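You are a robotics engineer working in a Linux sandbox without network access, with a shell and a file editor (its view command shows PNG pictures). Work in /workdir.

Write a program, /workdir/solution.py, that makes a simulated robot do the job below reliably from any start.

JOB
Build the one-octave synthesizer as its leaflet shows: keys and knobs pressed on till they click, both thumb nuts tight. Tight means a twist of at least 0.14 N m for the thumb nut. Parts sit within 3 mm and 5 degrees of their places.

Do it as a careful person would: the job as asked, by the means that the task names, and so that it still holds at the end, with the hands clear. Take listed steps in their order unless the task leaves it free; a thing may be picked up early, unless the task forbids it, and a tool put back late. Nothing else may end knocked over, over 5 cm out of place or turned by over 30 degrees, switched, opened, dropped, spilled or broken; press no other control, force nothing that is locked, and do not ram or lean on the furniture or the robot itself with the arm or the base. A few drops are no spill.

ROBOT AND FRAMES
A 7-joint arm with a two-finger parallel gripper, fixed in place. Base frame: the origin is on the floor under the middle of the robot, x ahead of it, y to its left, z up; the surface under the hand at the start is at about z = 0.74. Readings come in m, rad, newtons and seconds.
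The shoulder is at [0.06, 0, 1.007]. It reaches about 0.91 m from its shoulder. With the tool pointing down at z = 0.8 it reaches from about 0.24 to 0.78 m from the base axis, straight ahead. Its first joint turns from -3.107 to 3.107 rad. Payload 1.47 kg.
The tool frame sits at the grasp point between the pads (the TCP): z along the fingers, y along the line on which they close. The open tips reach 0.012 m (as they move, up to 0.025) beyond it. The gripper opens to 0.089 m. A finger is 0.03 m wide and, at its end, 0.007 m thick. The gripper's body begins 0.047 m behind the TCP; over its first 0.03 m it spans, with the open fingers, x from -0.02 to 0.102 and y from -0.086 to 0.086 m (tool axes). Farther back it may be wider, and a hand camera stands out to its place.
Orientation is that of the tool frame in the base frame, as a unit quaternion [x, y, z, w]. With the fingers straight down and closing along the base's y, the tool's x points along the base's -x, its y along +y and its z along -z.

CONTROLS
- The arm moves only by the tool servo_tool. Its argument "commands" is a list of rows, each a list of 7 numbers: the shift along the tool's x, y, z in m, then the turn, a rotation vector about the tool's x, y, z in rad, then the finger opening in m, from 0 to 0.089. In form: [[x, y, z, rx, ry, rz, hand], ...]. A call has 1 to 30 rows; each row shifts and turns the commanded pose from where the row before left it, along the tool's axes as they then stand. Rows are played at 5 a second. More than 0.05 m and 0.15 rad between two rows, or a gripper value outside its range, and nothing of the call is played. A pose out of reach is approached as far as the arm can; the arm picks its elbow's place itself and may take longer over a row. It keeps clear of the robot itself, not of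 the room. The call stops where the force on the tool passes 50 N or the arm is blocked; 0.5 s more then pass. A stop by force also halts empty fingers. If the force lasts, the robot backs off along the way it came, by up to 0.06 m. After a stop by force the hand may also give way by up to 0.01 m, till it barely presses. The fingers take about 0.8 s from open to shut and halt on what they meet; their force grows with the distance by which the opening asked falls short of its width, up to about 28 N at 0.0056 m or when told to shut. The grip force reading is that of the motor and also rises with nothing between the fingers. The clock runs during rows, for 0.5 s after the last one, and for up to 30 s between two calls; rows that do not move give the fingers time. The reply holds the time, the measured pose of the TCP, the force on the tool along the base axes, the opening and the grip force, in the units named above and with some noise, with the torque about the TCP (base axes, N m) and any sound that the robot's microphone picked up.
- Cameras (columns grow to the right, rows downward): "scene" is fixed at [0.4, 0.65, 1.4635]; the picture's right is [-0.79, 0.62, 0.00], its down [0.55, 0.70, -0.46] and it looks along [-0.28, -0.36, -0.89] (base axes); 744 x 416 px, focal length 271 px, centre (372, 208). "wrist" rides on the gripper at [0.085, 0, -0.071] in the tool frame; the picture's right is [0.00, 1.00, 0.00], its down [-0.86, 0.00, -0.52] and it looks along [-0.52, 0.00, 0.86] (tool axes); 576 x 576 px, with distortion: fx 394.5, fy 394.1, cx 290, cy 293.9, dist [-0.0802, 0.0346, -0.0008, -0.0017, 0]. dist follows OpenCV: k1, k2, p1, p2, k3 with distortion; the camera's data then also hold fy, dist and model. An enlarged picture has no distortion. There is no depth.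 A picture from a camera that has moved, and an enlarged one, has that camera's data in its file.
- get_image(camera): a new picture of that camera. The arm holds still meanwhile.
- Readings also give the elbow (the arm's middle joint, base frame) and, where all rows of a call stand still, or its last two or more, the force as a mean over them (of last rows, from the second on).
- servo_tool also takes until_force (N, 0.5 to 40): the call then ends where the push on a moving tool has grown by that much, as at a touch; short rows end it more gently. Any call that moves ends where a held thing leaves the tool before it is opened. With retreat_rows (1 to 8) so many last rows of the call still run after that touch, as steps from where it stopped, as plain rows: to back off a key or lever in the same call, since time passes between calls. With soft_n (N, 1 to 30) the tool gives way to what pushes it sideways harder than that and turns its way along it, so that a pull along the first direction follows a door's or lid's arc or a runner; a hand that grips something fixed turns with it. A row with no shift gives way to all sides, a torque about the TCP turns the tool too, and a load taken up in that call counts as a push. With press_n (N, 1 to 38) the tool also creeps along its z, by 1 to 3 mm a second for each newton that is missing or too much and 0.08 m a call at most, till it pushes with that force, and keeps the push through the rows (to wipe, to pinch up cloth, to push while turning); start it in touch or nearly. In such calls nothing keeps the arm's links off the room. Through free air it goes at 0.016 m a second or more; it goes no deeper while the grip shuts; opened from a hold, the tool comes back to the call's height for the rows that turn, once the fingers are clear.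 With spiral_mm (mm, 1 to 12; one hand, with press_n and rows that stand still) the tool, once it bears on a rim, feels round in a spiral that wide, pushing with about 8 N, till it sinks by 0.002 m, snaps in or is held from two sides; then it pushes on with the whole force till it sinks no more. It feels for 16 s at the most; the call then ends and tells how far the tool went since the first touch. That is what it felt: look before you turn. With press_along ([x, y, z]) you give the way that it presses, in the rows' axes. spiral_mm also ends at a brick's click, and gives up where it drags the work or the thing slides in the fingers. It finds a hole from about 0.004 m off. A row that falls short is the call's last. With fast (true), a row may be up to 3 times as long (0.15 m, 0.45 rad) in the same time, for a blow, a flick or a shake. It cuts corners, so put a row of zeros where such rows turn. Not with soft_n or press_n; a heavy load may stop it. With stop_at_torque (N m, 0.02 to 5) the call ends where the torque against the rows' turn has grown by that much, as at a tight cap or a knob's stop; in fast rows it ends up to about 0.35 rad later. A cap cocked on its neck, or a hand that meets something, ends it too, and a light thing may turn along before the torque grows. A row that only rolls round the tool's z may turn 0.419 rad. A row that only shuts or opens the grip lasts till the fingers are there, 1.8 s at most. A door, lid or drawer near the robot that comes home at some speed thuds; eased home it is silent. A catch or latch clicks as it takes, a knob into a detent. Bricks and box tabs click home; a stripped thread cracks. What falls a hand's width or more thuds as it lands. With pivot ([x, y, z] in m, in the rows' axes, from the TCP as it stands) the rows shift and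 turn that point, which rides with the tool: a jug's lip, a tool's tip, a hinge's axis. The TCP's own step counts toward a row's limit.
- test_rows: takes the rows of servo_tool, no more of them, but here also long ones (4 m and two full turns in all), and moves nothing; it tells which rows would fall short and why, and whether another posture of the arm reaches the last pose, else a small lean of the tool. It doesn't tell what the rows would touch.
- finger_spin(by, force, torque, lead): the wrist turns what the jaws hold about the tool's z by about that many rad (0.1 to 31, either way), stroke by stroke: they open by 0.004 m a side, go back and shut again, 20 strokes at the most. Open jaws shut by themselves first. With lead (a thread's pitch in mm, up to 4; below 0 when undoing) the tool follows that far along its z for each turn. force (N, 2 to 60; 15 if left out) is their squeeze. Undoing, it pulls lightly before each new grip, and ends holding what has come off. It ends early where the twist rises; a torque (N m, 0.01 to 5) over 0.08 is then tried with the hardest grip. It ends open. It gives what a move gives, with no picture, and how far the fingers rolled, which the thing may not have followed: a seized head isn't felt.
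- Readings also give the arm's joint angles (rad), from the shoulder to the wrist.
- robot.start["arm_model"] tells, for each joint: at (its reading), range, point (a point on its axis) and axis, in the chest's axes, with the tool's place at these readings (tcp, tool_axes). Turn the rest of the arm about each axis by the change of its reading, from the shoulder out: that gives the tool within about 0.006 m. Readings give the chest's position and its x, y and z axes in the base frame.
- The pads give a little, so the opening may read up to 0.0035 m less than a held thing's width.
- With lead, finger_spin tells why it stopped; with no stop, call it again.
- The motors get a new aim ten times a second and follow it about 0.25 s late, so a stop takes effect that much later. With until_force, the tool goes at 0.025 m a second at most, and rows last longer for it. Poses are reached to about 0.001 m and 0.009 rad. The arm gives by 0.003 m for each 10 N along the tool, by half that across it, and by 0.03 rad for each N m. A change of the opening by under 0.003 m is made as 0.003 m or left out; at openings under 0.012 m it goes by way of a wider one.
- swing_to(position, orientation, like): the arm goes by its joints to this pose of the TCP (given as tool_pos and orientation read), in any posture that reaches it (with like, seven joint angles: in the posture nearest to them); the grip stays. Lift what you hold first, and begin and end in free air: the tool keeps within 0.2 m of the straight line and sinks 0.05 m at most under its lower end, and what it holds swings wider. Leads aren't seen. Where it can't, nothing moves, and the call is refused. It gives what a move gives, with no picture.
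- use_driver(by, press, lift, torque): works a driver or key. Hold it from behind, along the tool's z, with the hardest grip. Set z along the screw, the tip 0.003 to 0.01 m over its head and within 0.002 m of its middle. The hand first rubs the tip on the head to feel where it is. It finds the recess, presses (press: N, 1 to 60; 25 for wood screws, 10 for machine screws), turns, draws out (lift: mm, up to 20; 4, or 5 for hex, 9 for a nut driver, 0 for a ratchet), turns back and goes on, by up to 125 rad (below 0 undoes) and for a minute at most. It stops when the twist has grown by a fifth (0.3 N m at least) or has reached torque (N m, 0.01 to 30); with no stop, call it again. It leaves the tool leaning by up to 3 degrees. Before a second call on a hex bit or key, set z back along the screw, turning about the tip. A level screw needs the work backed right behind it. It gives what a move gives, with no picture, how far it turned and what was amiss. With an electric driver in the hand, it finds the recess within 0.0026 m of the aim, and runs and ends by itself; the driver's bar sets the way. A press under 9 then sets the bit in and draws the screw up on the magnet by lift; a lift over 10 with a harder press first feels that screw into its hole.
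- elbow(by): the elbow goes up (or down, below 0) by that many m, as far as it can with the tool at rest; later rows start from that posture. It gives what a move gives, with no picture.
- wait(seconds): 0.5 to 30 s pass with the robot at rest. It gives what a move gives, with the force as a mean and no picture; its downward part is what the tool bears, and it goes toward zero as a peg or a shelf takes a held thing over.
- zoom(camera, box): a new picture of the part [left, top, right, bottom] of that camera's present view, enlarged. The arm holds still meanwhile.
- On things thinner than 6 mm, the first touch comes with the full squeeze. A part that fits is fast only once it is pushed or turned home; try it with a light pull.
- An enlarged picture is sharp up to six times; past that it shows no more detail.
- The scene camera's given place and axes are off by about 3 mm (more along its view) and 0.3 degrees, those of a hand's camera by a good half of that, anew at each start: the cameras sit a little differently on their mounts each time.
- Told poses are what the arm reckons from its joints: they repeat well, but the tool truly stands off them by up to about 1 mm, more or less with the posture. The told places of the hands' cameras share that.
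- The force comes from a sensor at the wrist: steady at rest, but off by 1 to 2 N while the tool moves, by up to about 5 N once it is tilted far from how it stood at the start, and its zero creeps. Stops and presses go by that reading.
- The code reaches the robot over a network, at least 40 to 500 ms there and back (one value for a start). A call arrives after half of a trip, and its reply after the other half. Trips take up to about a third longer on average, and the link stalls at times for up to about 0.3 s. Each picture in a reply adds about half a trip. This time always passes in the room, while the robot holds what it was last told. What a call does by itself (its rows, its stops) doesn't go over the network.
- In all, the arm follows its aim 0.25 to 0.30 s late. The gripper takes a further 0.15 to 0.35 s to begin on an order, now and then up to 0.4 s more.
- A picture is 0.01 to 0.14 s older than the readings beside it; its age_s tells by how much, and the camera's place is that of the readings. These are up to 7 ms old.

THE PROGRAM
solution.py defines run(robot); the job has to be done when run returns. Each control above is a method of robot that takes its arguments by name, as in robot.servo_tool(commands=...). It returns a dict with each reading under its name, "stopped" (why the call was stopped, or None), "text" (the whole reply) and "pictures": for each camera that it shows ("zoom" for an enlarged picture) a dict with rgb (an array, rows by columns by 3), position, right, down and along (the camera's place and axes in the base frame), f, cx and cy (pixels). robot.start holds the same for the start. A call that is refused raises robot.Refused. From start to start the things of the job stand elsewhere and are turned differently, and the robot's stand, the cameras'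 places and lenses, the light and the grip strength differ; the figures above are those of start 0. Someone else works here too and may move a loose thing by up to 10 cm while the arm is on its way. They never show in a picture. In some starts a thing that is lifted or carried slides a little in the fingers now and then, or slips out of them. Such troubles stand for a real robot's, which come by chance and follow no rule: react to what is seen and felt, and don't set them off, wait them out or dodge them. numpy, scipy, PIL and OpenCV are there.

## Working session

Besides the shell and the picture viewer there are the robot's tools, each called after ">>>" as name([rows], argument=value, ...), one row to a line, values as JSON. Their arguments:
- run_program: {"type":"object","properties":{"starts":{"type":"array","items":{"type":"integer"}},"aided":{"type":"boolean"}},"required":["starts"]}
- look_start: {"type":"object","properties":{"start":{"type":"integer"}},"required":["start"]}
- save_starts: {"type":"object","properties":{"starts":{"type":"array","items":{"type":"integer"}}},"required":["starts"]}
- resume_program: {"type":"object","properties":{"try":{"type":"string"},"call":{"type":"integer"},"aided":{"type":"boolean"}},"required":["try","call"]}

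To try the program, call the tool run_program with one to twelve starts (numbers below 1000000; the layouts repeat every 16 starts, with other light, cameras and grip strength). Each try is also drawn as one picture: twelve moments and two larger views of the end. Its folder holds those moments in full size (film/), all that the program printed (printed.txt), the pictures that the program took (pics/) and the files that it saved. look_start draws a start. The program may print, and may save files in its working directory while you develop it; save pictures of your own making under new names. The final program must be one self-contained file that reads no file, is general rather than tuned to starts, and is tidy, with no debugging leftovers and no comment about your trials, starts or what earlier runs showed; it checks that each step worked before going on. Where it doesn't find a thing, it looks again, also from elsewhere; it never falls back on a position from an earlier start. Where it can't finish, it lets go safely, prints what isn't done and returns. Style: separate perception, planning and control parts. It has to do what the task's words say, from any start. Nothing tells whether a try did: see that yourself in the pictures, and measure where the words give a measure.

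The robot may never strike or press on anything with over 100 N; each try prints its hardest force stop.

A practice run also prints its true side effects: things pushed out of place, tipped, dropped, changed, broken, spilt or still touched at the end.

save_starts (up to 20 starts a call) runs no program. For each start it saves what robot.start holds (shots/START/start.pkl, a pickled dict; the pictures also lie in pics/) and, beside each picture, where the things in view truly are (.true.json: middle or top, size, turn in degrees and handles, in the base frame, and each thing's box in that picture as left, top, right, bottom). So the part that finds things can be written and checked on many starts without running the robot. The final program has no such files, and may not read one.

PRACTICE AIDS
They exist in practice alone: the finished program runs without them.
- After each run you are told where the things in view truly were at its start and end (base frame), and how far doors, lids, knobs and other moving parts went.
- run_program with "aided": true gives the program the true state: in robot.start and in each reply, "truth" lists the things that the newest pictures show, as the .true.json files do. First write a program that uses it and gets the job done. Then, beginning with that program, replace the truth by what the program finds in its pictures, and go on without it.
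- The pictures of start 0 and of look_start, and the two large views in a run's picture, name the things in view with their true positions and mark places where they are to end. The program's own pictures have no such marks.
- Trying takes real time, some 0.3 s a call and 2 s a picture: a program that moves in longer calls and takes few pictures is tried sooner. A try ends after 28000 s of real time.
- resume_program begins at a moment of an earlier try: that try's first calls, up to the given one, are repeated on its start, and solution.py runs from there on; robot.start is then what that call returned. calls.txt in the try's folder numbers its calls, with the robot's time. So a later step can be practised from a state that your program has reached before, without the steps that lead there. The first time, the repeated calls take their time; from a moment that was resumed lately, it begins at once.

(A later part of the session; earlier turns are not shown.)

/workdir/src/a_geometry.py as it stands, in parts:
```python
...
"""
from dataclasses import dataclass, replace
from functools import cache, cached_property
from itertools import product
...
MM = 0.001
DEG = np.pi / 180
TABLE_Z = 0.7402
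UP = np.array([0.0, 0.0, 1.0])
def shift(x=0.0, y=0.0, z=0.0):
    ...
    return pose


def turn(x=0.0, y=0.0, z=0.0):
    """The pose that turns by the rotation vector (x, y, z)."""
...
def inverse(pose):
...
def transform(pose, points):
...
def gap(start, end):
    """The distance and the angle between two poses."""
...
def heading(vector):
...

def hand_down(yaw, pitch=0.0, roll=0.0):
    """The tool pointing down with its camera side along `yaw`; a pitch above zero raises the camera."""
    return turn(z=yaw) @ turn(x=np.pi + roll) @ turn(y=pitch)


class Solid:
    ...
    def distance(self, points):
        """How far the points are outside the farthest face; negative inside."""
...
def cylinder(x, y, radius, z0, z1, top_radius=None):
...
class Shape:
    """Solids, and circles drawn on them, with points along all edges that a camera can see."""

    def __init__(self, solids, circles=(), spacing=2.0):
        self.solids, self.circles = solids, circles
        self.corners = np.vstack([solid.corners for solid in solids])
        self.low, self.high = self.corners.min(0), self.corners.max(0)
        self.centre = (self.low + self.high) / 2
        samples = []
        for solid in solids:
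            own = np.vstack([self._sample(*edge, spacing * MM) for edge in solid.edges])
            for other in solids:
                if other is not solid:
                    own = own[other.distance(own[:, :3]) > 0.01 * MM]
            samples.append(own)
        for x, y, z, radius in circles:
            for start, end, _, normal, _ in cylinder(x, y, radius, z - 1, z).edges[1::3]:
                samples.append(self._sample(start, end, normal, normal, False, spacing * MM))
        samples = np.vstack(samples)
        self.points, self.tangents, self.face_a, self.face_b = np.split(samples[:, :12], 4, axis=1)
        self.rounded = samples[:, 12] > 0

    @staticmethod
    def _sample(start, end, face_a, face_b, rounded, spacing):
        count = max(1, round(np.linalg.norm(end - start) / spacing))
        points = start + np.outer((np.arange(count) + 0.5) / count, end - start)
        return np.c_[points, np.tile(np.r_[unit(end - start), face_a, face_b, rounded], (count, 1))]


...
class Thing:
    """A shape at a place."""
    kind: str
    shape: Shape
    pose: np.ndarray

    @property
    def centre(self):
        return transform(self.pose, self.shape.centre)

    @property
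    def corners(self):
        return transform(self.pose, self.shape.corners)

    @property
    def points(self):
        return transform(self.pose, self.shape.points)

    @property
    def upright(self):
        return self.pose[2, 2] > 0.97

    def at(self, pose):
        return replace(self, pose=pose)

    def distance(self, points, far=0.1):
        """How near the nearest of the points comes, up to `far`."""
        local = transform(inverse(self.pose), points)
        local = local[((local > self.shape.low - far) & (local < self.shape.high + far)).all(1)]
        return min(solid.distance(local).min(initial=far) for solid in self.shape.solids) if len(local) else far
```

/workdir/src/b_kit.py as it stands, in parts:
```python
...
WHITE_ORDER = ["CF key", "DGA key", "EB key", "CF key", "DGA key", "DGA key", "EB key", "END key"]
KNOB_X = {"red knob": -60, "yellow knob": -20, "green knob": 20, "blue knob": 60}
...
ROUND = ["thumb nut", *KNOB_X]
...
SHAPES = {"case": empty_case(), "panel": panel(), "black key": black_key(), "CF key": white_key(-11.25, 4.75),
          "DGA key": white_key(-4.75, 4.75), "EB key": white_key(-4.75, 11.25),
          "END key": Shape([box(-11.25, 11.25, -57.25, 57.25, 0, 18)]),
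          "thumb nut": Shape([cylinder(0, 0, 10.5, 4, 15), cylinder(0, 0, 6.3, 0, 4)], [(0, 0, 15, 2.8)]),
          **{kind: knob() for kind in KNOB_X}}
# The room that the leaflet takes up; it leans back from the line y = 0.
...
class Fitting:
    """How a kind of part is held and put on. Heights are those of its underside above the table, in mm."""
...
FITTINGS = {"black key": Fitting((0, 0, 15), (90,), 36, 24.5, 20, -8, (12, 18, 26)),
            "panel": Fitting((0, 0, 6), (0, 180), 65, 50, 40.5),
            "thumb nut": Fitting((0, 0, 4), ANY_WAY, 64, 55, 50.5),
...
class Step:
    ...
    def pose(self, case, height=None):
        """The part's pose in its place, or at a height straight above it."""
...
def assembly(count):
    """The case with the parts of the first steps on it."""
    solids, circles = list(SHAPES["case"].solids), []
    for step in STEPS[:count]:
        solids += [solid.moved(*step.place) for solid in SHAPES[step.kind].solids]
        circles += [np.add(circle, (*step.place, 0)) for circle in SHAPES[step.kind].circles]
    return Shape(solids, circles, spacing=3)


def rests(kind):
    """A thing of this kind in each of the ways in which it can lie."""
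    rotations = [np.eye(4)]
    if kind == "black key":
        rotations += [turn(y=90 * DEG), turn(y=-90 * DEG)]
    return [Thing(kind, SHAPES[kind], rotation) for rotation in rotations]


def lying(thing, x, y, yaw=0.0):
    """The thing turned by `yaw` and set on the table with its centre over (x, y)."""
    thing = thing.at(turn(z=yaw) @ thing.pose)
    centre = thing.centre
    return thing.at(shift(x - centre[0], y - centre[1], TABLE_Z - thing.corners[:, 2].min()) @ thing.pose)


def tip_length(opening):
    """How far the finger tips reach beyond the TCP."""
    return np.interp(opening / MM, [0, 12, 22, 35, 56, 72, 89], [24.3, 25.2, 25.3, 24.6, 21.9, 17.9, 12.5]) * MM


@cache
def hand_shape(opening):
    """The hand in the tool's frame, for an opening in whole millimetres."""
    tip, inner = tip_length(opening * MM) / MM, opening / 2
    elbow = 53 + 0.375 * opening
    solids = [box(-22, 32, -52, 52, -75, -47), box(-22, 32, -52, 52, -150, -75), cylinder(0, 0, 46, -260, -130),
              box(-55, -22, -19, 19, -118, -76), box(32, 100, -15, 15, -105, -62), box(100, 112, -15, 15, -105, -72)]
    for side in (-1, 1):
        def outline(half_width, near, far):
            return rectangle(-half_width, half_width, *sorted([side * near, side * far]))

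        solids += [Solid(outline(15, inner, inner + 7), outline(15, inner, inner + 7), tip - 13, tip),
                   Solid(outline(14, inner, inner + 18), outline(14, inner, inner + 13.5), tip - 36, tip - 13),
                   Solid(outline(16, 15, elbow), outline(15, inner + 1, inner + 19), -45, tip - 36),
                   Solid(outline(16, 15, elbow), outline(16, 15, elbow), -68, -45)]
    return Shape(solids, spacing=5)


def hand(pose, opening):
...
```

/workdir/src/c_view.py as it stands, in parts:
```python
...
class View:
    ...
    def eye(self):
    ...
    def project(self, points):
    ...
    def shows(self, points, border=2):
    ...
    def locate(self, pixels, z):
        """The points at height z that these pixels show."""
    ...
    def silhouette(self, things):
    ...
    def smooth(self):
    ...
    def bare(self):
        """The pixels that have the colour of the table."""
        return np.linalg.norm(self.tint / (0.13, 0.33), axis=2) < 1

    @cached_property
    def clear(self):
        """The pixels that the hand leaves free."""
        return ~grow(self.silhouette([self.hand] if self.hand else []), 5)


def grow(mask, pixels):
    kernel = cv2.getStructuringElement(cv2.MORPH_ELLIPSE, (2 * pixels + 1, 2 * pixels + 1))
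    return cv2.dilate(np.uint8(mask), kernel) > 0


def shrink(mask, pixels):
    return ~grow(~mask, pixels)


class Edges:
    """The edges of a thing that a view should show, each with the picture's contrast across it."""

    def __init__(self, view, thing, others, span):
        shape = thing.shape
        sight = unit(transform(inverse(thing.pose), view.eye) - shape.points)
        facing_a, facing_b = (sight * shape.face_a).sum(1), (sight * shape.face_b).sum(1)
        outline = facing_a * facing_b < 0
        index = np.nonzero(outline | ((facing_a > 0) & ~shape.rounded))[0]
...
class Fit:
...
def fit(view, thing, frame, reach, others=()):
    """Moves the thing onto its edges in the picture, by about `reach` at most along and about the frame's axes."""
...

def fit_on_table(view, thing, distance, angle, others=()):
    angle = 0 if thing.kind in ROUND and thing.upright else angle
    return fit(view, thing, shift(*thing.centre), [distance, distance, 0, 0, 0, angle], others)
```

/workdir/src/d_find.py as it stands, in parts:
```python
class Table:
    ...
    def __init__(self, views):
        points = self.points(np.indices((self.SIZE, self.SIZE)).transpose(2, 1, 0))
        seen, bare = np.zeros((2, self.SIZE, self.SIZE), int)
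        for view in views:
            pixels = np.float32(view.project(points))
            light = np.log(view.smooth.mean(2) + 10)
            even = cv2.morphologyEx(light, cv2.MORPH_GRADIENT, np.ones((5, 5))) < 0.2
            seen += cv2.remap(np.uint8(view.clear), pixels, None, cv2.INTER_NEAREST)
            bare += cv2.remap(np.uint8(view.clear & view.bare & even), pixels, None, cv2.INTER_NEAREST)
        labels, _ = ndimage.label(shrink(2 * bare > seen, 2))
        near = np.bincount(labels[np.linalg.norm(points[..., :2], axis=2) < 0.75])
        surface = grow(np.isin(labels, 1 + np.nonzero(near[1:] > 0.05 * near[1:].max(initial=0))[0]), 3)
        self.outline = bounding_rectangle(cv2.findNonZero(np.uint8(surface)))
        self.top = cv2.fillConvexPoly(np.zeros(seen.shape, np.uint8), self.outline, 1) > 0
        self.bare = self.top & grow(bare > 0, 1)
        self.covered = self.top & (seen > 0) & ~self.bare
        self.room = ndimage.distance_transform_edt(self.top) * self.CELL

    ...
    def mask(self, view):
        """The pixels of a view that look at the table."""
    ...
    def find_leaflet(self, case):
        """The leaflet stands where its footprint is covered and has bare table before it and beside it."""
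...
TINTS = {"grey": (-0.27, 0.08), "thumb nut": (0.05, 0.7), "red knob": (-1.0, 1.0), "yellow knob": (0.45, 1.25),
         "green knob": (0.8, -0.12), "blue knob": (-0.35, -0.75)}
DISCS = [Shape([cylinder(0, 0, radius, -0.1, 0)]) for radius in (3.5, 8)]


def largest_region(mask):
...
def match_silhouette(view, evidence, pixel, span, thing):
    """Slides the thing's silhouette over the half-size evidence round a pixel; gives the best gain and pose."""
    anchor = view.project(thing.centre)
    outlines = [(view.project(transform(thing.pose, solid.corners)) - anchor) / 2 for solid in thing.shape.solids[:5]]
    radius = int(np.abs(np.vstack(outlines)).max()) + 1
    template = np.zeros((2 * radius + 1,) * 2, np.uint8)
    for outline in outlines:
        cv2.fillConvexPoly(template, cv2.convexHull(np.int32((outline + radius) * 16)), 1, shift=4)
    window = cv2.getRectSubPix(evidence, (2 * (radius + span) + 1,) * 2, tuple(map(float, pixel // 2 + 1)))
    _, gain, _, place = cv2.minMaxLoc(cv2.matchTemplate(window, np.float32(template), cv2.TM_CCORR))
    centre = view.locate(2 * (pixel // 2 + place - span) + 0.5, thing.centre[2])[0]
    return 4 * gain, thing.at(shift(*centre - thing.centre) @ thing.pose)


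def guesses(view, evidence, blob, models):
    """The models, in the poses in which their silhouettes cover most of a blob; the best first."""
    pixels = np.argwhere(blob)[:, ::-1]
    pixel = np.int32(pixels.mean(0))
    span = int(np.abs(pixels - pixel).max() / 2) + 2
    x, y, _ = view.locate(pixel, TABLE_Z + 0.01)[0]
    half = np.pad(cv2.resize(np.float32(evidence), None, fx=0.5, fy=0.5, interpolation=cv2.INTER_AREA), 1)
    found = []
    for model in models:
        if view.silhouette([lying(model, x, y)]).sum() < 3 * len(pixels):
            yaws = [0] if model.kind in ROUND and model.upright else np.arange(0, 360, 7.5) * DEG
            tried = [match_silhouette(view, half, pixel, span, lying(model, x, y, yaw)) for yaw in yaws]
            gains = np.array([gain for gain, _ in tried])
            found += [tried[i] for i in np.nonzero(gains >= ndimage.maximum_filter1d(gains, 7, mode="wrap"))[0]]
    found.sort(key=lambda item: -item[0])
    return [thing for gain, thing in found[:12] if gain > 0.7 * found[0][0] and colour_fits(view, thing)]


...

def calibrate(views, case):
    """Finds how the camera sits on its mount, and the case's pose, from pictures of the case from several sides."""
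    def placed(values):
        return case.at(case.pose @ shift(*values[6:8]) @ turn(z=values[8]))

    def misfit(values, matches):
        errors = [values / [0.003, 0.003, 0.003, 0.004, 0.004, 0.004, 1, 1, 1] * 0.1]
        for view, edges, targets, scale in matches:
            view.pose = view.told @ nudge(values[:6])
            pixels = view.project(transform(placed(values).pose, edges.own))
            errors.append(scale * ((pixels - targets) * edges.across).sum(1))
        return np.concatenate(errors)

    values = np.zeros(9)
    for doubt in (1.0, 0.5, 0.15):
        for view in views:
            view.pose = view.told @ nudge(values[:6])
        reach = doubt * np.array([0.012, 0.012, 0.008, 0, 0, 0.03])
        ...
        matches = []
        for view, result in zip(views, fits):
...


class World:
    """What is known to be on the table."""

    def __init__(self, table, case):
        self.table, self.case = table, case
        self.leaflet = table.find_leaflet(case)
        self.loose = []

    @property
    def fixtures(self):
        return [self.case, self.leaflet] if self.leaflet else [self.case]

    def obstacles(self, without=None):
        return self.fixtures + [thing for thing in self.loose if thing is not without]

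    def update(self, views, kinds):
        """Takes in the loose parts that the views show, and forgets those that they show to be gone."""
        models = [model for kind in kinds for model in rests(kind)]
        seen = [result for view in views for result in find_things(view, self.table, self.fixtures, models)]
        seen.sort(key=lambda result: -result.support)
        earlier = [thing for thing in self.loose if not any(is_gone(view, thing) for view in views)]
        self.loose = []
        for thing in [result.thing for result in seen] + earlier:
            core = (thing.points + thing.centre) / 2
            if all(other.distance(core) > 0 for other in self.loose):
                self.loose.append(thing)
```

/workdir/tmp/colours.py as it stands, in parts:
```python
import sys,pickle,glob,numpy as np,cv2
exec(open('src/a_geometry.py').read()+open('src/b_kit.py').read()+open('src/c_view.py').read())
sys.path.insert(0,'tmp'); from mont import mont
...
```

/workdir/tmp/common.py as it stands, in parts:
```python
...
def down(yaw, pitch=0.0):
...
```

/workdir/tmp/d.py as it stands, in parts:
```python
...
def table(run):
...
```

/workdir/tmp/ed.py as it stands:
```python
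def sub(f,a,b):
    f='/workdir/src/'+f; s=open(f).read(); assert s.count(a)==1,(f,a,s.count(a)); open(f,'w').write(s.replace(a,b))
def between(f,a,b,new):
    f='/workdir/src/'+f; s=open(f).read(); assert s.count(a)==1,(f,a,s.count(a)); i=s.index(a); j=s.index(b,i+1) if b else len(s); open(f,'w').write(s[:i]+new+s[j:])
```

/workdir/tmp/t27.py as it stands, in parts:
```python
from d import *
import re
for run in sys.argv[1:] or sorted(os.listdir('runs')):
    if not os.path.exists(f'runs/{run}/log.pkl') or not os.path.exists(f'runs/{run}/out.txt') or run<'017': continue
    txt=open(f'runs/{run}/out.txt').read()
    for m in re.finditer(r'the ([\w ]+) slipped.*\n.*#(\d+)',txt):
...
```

```bash
cd /workdir; cp -r src bak/src_020; python3 - <<'E'
import sys; sys.path.insert(0,'tmp')
from ed import *
# ---------------------------------------------------------------- geometry
sub('a_geometry.py','from dataclasses import dataclass, replace\n','import re\nfrom collections import Counter\nfrom dataclasses import dataclass, replace\n')
sub('a_geometry.py','''def hand_down(''','''def upending(axis):
    """The least turn that makes an axis point up."""
    return turn(*Rotation.align_vectors([UP], [axis])[0].as_rotvec())


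def hand_down(''')
sub('a_geometry.py','''            for start, end, _, normal, _ in cylinder(x, y, radius, z - 1, z).edges[1::3]:
''','''            rim = cylinder(x, y, radius, z - 1, z).edges[1::3] if z else cylinder(x, y, radius, 0, 1).edges[::3]
            for start, end, _, normal, _ in rim:
''')
sub('a_geometry.py','''    @staticmethod
    def _sample(''','''    def contains(self, points):
        return np.min([solid.distance(points) for solid in self.solids], axis=0) < 0.2 * MM

    @cached_property
    def bulk(self):
        """Points that fill the shape evenly."""
        counts = np.int32((self.high - self.low) / (2 * MM)) + 2
        points = np.stack(np.meshgrid(*map(np.linspace, self.low, self.high, counts)), -1).reshape(-1, 3)
        return points[self.contains(points)]

    @staticmethod
    def _sample(''')
sub('a_geometry.py','''    pose: np.ndarray

    @property
    def centre''','''    pose: np.ndarray
    evidence: float = 0.0  # that it points the way its pose says, where its shape doesn't tell

    @property
    def centre''')
sub('a_geometry.py','''    def at(self, pose):
        return replace(self, pose=pose)
''','''    @property
    def grounded(self):
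        """Tells whether it lies on the table, rather than on or against something."""
        return np.abs(self.pose[2, :3]).max() > np.cos(6.5 * DEG) and self.corners[:, 2].min() < TABLE_Z + 3 * MM

    def at(self, pose):
        return replace(self, pose=pose)

    def moved(self, offset):
        return self.at(shift(*offset) @ self.pose)

    def levelled(self):
        """The thing turned about its centre so that the axis nearest to upright is upright."""
        axis = self.pose[:3, np.abs(self.pose[2, :3]).argmax()]
        return self.at(shift(*self.centre) @ upending(axis * np.sign(axis[2])) @ shift(*-self.centre) @ self.pose)
''')
# ---------------------------------------------------------------- kit
sub('b_kit.py','[(0, 0, 15, 2.8)])','\n                             [(0, 0, 0, 2.8), (0, 0, 15, 2.8)])')
sub('b_kit.py','cylinder(0, 0, 6.3, 0, 4)], \n','cylinder(0, 0, 6.3, 0, 4)],\n')
sub('b_kit.py','for circle in SHAPES[step.kind].circles]','for circle in SHAPES[step.kind].circles if circle[2]]')
sub('b_kit.py','Fitting((0, 0, 6), (0, 180), 65, 50, 40.5)','Fitting((0, 0, 6), (0, 180), 65, 50, 40.5, -14)')
between('b_kit.py','def rests(kind):','def tip_length','''def lying(thing, x, y, yaw=0.0):
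    """The thing turned by `yaw` and set on the table with its centre over (x, y)."""
    thing = thing.at(turn(z=yaw) @ thing.pose)
    return thing.moved([*(x, y) - thing.centre[:2], TABLE_Z - thing.corners[:, 2].min()])


def settled(thing, ground):
    """The thing tilted and lowered till it rests on the ground, a function that gives the heights under points."""
    thing = thing.levelled()
    bulk = thing.shape.bulk
    under = transform(thing.pose, bulk[~thing.shape.contains(bulk - 2.2 * MM * thing.pose[2, :3])])
    middle = transform(thing.pose, bulk.mean(0))
    slopes = np.array(list(product(np.sinh(np.arange(-18, 19) / 6) / 14, repeat=2)), np.float32)
    lifts = (np.float32(ground(under) - under[:, 2]) - slopes @ np.float32(under - middle)[:, :2].T).max(1)
    best = np.argmin(lifts + 0.5 * MM * np.linalg.norm(slopes, axis=1))
    tilt = inverse(upending([*-slopes[best], 1]))
    return thing.at(shift(*middle + lifts[best] * UP) @ tilt @ shift(*-middle) @ thing.pose)


@cache
def rests(kind, fallen=False):
    """A thing of this kind in each of the ways in which it is laid out, or in which it can lie after a fall."""
    rolls = [0, 90, -90] if kind == "black key" else [0]
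    if fallen and kind != "panel":
        rolls = [0, 90, 180] if kind in ROUND else [0, 90, -90, 180]
    things = [Thing(kind, SHAPES[kind], turn(y=roll * DEG)) for roll in rolls]
    return [settled(thing, lambda points: TABLE_Z) if kind in WHITE_ORDER else thing for thing in things]


''')
# ---------------------------------------------------------------- view
sub('c_view.py','''        """The pixels that have the colour of the table."""
        return np.linalg.norm(self.tint / (0.13, 0.33), axis=2) < 1
''','''        """The pixels that have the colour of the table; in glare its green runs over, and it looks paler."""
        pale = (self.smooth[..., 1] > 251) & (self.tint[..., 0] < 0)
        return np.hypot(self.tint[..., 0] / np.where(pale, 0.22, 0.13), self.tint[..., 1] / 0.33) < 1
''')
sub('c_view.py','''        return ~grow(self.silhouette([self.hand] if self.hand else []), 5)
''','''        return ~grow(self.silhouette([self.hand] if self.hand else []), 5)

    def patch(self, pose, half_width, half_length):
        """The grey picture, at 4 pixels to the mm, of a rectangle round a pose; None if it isn't all in view."""
        across, along = np.meshgrid(*[np.arange(-half, half + 0.1, 0.25) for half in (half_width, half_length)])
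        points = transform(pose, np.stack([across, along, np.zeros_like(along)], -1) * MM)
        pixels = np.float32(self.project(points))
        if self.shows(points).all() and cv2.remap(np.uint8(self.clear), pixels, None, cv2.INTER_NEAREST).all():
            return cv2.remap(self.smooth, pixels, None, cv2.INTER_LINEAR).mean(2)
        return None

    def change(self, earlier, z):
        """How much each pixel differs from an earlier picture from about the same place, whatever the exposure."""
        pixels = np.indices(self.size[::-1])[::-1].reshape(2, -1).T
        sources = np.float32(earlier.project(self.locate(pixels, z))).reshape(*self.size[::-1], 2)
        before = np.log(cv2.remap(earlier.smooth, sources, None, cv2.INTER_LINEAR, borderMode=cv2.BORDER_REPLICATE) + 10)
        now = np.log(self.smooth + 10)
        now -= np.median((now - before)[self.clear], axis=0)
        return np.maximum(now - cv2.dilate(before, np.ones((5, 5))), cv2.erode(before, np.ones((5, 5))) - now).max(2)
''')
sub('c_view.py','angle = 0 if thing.kind in ROUND and thing.upright else angle','angle = 0 if turns_unseen(thing) else angle')
sub('c_view.py','def fit_on_table(','''def turns_unseen(thing):
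    """Tells whether the thing looks the same however it is turned on the table."""
    return thing.kind in ROUND and abs(thing.pose[2, 2]) > 0.9


def fit_on_table(''')
# ---------------------------------------------------------------- find
sub('d_find.py','''            seen += cv2.remap(np.uint8(view.clear), pixels, None, cv2.INTER_NEAREST)
''','''            telling = view.clear & (view.bare | (view.smooth.min(2) < 240))
            seen += cv2.remap(np.uint8(telling), pixels, None, cv2.INTER_NEAREST)
''')
sub('d_find.py','DISCS = [Shape([cylinder(0, 0, radius, -0.1, 0)]) for radius in (3.5, 8)]\n','')
sub('d_find.py','thing.at(shift(*centre - thing.centre) @ thing.pose)','thing.moved(centre - thing.centre)')
between('d_find.py','def guesses(','def calibrate(','''def hole_darkness(view, thing):
    """How dark a spot there is on the part's upper face, where its underside has a hole; 0 if that isn't in view."""
    y, half_length = (0, 6.5) if thing.kind in ROUND else (-41, 10)
    patch = view.patch(thing.pose @ shift(0, y * MM, thing.shape.high[2] * (thing.pose[2, 2] > 0)), 6.5, half_length)
    if patch is None:
        return 0.0
    patch = np.log(cv2.GaussianBlur(patch, (0, 0), 4) + 10)
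    return float(cv2.morphologyEx(patch, cv2.MORPH_BLACKHAT, np.ones((35, 35)))[14:-14, 16:-16].max())


def label_darkness(view, key, y):
    """How much print there is on a white key's top, about `y` from its middle; 0 if that isn't in view."""
    patch = view.patch(key.pose @ shift(0, y * MM, key.shape.high[2]), 8, 4.5)
    if patch is None:
        return 0.0
    patch = cv2.GaussianBlur(patch, (0, 0), 2)
    return float(np.percentile(cv2.morphologyEx(patch, cv2.MORPH_BLACKHAT, np.ones((21, 21))), 95))


def right_side_up(view, thing):
    """Tells whether a white key or a knob shows its hole just when its pose has it upside down."""
    if thing.kind not in (*WHITE_ORDER, *KNOB_X) or abs(thing.pose[2, 2]) < 0.8:
        return True
    return (hole_darkness(view, thing) > 0.2) == (thing.pose[2, 2] < 0)


def colour_fits(view, thing):
    """Tells whether the picture has the thing's colour where the thing should be."""
    inside = shrink(view.silhouette([thing]), 1) & view.clear
    around = grow(inside, 20) & ~grow(inside, 6) & view.bare
    around = around if around.sum() > 50 else view.bare
    if inside.sum() < 10 or not around.any():
        return False
    tint = np.median(view.tint[inside], axis=0)
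    brightness = np.log(np.percentile(view.smooth[inside].max(1), 70) / np.median(view.smooth[around].max(1)))
    nearest = min(TINTS, key=lambda name: np.linalg.norm(tint - TINTS[name]))
    if nearest in ("thumb nut", "yellow knob") and thing.upright:
        if hole_darkness(view, thing) > 0.2 or tint[1] < 0.6:
            nearest = "thumb nut"
        elif brightness > 0.3:
            nearest = "yellow knob"
    if thing.kind in ROUND:
        return nearest == thing.kind
    return nearest == "grey" and {"black key": brightness < 0.45, "case": True}.get(thing.kind, brightness > -0.05)


def is_gone(view, thing):
    """Tells whether the view shows bare table where the thing should be."""
    inside = shrink(view.silhouette([thing]), 2) & view.clear
    return inside.sum() > 20 and view.bare[inside].mean() > 0.6


def identify(view, thing, others):
    """Fits a part in a close view. It may turn out to be a white key of another kind, or to lie in another way."""
    def tried(guess):
        result = fit_on_table(view, guess, 0.01, 8 * DEG, others)
        return result if right_side_up(view, result.thing) else Fit(guess, 0.0)

    if not thing.grounded:
        return fit(view, thing, shift(*thing.centre), [0.005, 0.005, 0.005, 0.15, 0.15, 0.12], others)
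    expected = tried(thing)
    if expected.support > 0.9:
        return expected
    kinds = sorted(set(WHITE_ORDER)) if thing.kind in WHITE_ORDER else [thing.kind]
    along = heading(thing.pose[:3, 1]) - np.pi / 2
    rivals = [tried(lying(model, *thing.centre[:2], along + yaw * DEG)) for kind in kinds for model in rests(kind, True)
              for yaw in ([0] if turns_unseen(model) else range(0, 360, 20 if kind in ROUND else 180))]
    rival = max(rivals, key=lambda result: result.support)
    return rival if rival.support > max(expected.support + 0.08, 0.7) else expected


class Relief:
    """The heights of the things on the table."""

    CELL = 0.0015
    SIZE = 1400

    def __init__(self, things):
        heights = np.full((self.SIZE, self.SIZE), TABLE_Z, np.float32)
        solids = [transform(thing.pose, solid.corners) for thing in things for solid in thing.shape.solids]
        for corners in sorted(solids, key=lambda corners: corners[:, 2].max()):
            cv2.fillConvexPoly(heights, cv2.convexHull(self.cells(corners)), float(corners[:, 2].max()))
        # The second map overlooks pins and rims, for a part that lies close beside them.
        self.maps = heights, cv2.erode(heights, np.ones((7, 7)))

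    def cells(self, points):
        return np.clip(np.int32(np.round(points[:, :2] / self.CELL + self.SIZE / 2)), 0, self.SIZE - 1)

    def lodgings(self, view, thing):
        """The poses in which a thing can rest, on the line of sight on which the view has it."""
        pixel, found = view.project(thing.centre), []
        for heights in self.maps:
            rest = thing
            for _ in range(3):
                rest = settled(rest, lambda points: heights[tuple(self.cells(points).T[::-1])])
                rest = rest.moved(view.locate(pixel, rest.centre[2])[0] - rest.centre)
            if not found or np.greater(gap(found[0].pose, rest.pose), (0.002, 0.04)).any():
                found.append(rest)
        return found


class Scan:
    """A view from above, sorted into the pixels that show something new and those that show nothing."""

    def __init__(self, view, table, known):
        self.view = view
        self.usable = view.clear & shrink(table.mask(view), 2) & ~grow(view.silhouette(known), 2)
        self.new, self.empty = self.usable & ~view.bare, 1.0 * (self.usable & shrink(view.bare, 1))
        self.smallest = 0.4 * np.pi * (0.0094 * view.focal[0] / (view.eye[2] - TABLE_Z)) ** 2

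    def compare(self, earlier, case):
        """Takes in the case as well, by what has changed on it since an earlier picture."""
        change = self.view.change(earlier, TABLE_Z + 0.03)
        over = grow(self.view.silhouette([case]), 2) & self.view.clear
        self.usable |= over
        self.new |= over & (change > 0.25) & ~self.view.bare
        self.empty += 0.4 * (over & (change < 0.06))

    def guesses(self, blob, models):
        """The models, in the poses in which their silhouettes cover most of a blob; the best first."""
        view, pixels = self.view, np.argwhere(blob)[:, ::-1]
        pixel = np.int32(pixels.mean(0))
        span = int(np.abs(pixels - pixel).max() / 2) + 2
        x, y, _ = view.locate(pixel, TABLE_Z + 0.01)[0]
        evidence = np.float32((grow(blob, 2) & self.new) - self.empty)
        half = np.pad(cv2.resize(evidence, None, fx=0.5, fy=0.5, interpolation=cv2.INTER_AREA), 1)
        found = []
        for model in models:
            if view.silhouette([lying(model, x, y)]).sum() < 3 * len(pixels):
                yaws = [0] if turns_unseen(model) else np.arange(0, 360, 7.5) * DEG
                tried = [match_silhouette(view, half, pixel, span, lying(model, x, y, yaw)) for yaw in yaws]
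                gains = np.array([gain for gain, _ in tried])
                found += [tried[i] for i in np.nonzero(gains >= ndimage.maximum_filter1d(gains, 7, mode="wrap"))[0]]
        found.sort(key=lambda item: -item[0])
        return [thing for gain, thing in found[:12] if gain > 0.7 * found[0][0]]

    def cover(self, thing):
        """By how many pixels the thing explains what is new, and the share that these are of its silhouette."""
        inside = self.view.silhouette([thing])
        pixels = self.new[inside].sum() - self.empty[inside].sum()
        return pixels, pixels / max(1, self.usable[inside].sum())

    def things(self, models):
        """The things like these models that lie on the table."""
        view, found = self.view, []
        while (blob := largest_region(grow(shrink(self.new, 1), 1))).sum() > self.smallest:
            fits = [fit_on_table(view, guess, 0.006, 6 * DEG) for guess in self.guesses(blob, models)
                    if colour_fits(view, guess)]
            best = max((result for result in fits if self.cover(result.thing)[1] > 0.45), default=None,
                       key=lambda result: self.cover(result.thing)[0] * (1 + result.support))
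            inside = view.silhouette([best.thing]) if best else blob
            if best and best.support > 0.45 and view.shows(best.thing.corners).all():
                if (shown := self.usable[inside].mean()) > 0.75:
                    found.append(Fit(best.thing, best.support * shown))
            self.new &= ~(grow(inside, 3) if (inside & blob).any() else blob)
        return found

    def strays(self, kind, relief):
        """The poses in which a part that has fallen may lie: any way up, and on or against other things."""
        view, found = self.view, []
        left = grow(shrink(self.new, 1), 1)
        for _ in range(4):
            blob = left & largest_region(grow(left, 6))
            left &= ~blob
            if blob.sum() > self.smallest:
                fits = [fit_on_table(view, rest, 0.006, 7 * DEG) if rest.grounded
                        else fit(view, rest, shift(*rest.centre), [0.006, 0.006, 0, 0.15, 0.15, 0.12])
                        for guess in self.guesses(blob, rests(kind, True))
                        if kind not in ROUND or colour_fits(view, guess) for rest in relief.lodgings(view, guess)]
                found += [Fit(result.thing, result.support * self.cover(result.thing)[1] ** 0.5) for result in fits
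                          if self.cover(result.thing)[1] > 0.2 and self.usable[view.silhouette([result.thing])].mean() > 0.6
                          and right_side_up(view, result.thing)]
        return found


''')
between('d_find.py','class World:',None,'''class World:
    """What is known to be on the table."""

    def __init__(self, table, case):
        self.table, self.case = table, case
        self.leaflet = table.find_leaflet(case)
        self.loose = []
        self.lost = None  # the kind of a part that has fallen or has been moved, until it turns up
        self.portrait = None  # the case from above, as it looked after the last step

    @property
    def fixtures(self):
        return [self.case, self.leaflet] if self.leaflet else [self.case]

    def obstacles(self, without=None):
        return self.fixtures + [thing for thing in self.loose if thing is not without]

    def update(self, views, needed):
        """Takes in what views from above show; `needed` counts the parts of each kind that are still loose."""
        self._follow_case(views)
        self.loose = [thing for thing in self.loose if not any(is_gone(view, thing) for view in views)]
        if self._lacks(needed):
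            self._find_lost(views)
        odd = [thing for thing in self.loose if not (thing.upright and thing.grounded)]
        models = [model for kind in needed for model in rests(kind)]
        seen = [result for view in views for result in Scan(view, self.table, self.fixtures + odd).things(models)]
        seen.sort(key=lambda result: -result.support)
        earlier, self.loose = [thing for thing in self.loose if thing not in odd], odd
        for thing in [result.thing for result in seen] + earlier:
            core = (thing.points + thing.centre) / 2
            if all(other.distance(core) > 0 for other in self.loose if other.grounded):
                self.loose.append(thing)
        if not self._lacks(needed):
            self.lost = None

    def _lacks(self, needed):
        return sum(thing.kind == self.lost for thing in self.loose) < needed[self.lost]

    def _follow_case(self, views):
        """Finds the case again if the views don't show it where it was."""
        showing = [view for view in views if view.shows(self.case.corners).all()]
        if showing and all(fit_on_table(view, self.case, 0.005, 0.03).support < 0.5 for view in showing):
            found = [result for view in views
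                     for result in Scan(view, self.table, self.fixtures[1:]).things([self.case.at(np.eye(4))])]
            self.case = max(found + [Fit(self.case, 0.55)], key=lambda result: result.support).thing

    def _find_lost(self, views):
        relief, found = Relief([self.case] + self.loose), []
        for view in views:
            scan = Scan(view, self.table, self.obstacles())
            if np.linalg.norm(view.eye - self.portrait.eye) < 0.01:
                scan.compare(self.portrait, self.case)
            found += scan.strays(self.lost, relief)
        best = max(found, key=lambda result: result.support, default=None)
        if best and best.support > 0.3:
            self.loose.append(best.thing)

''')
E
```

```text
(no output)
```

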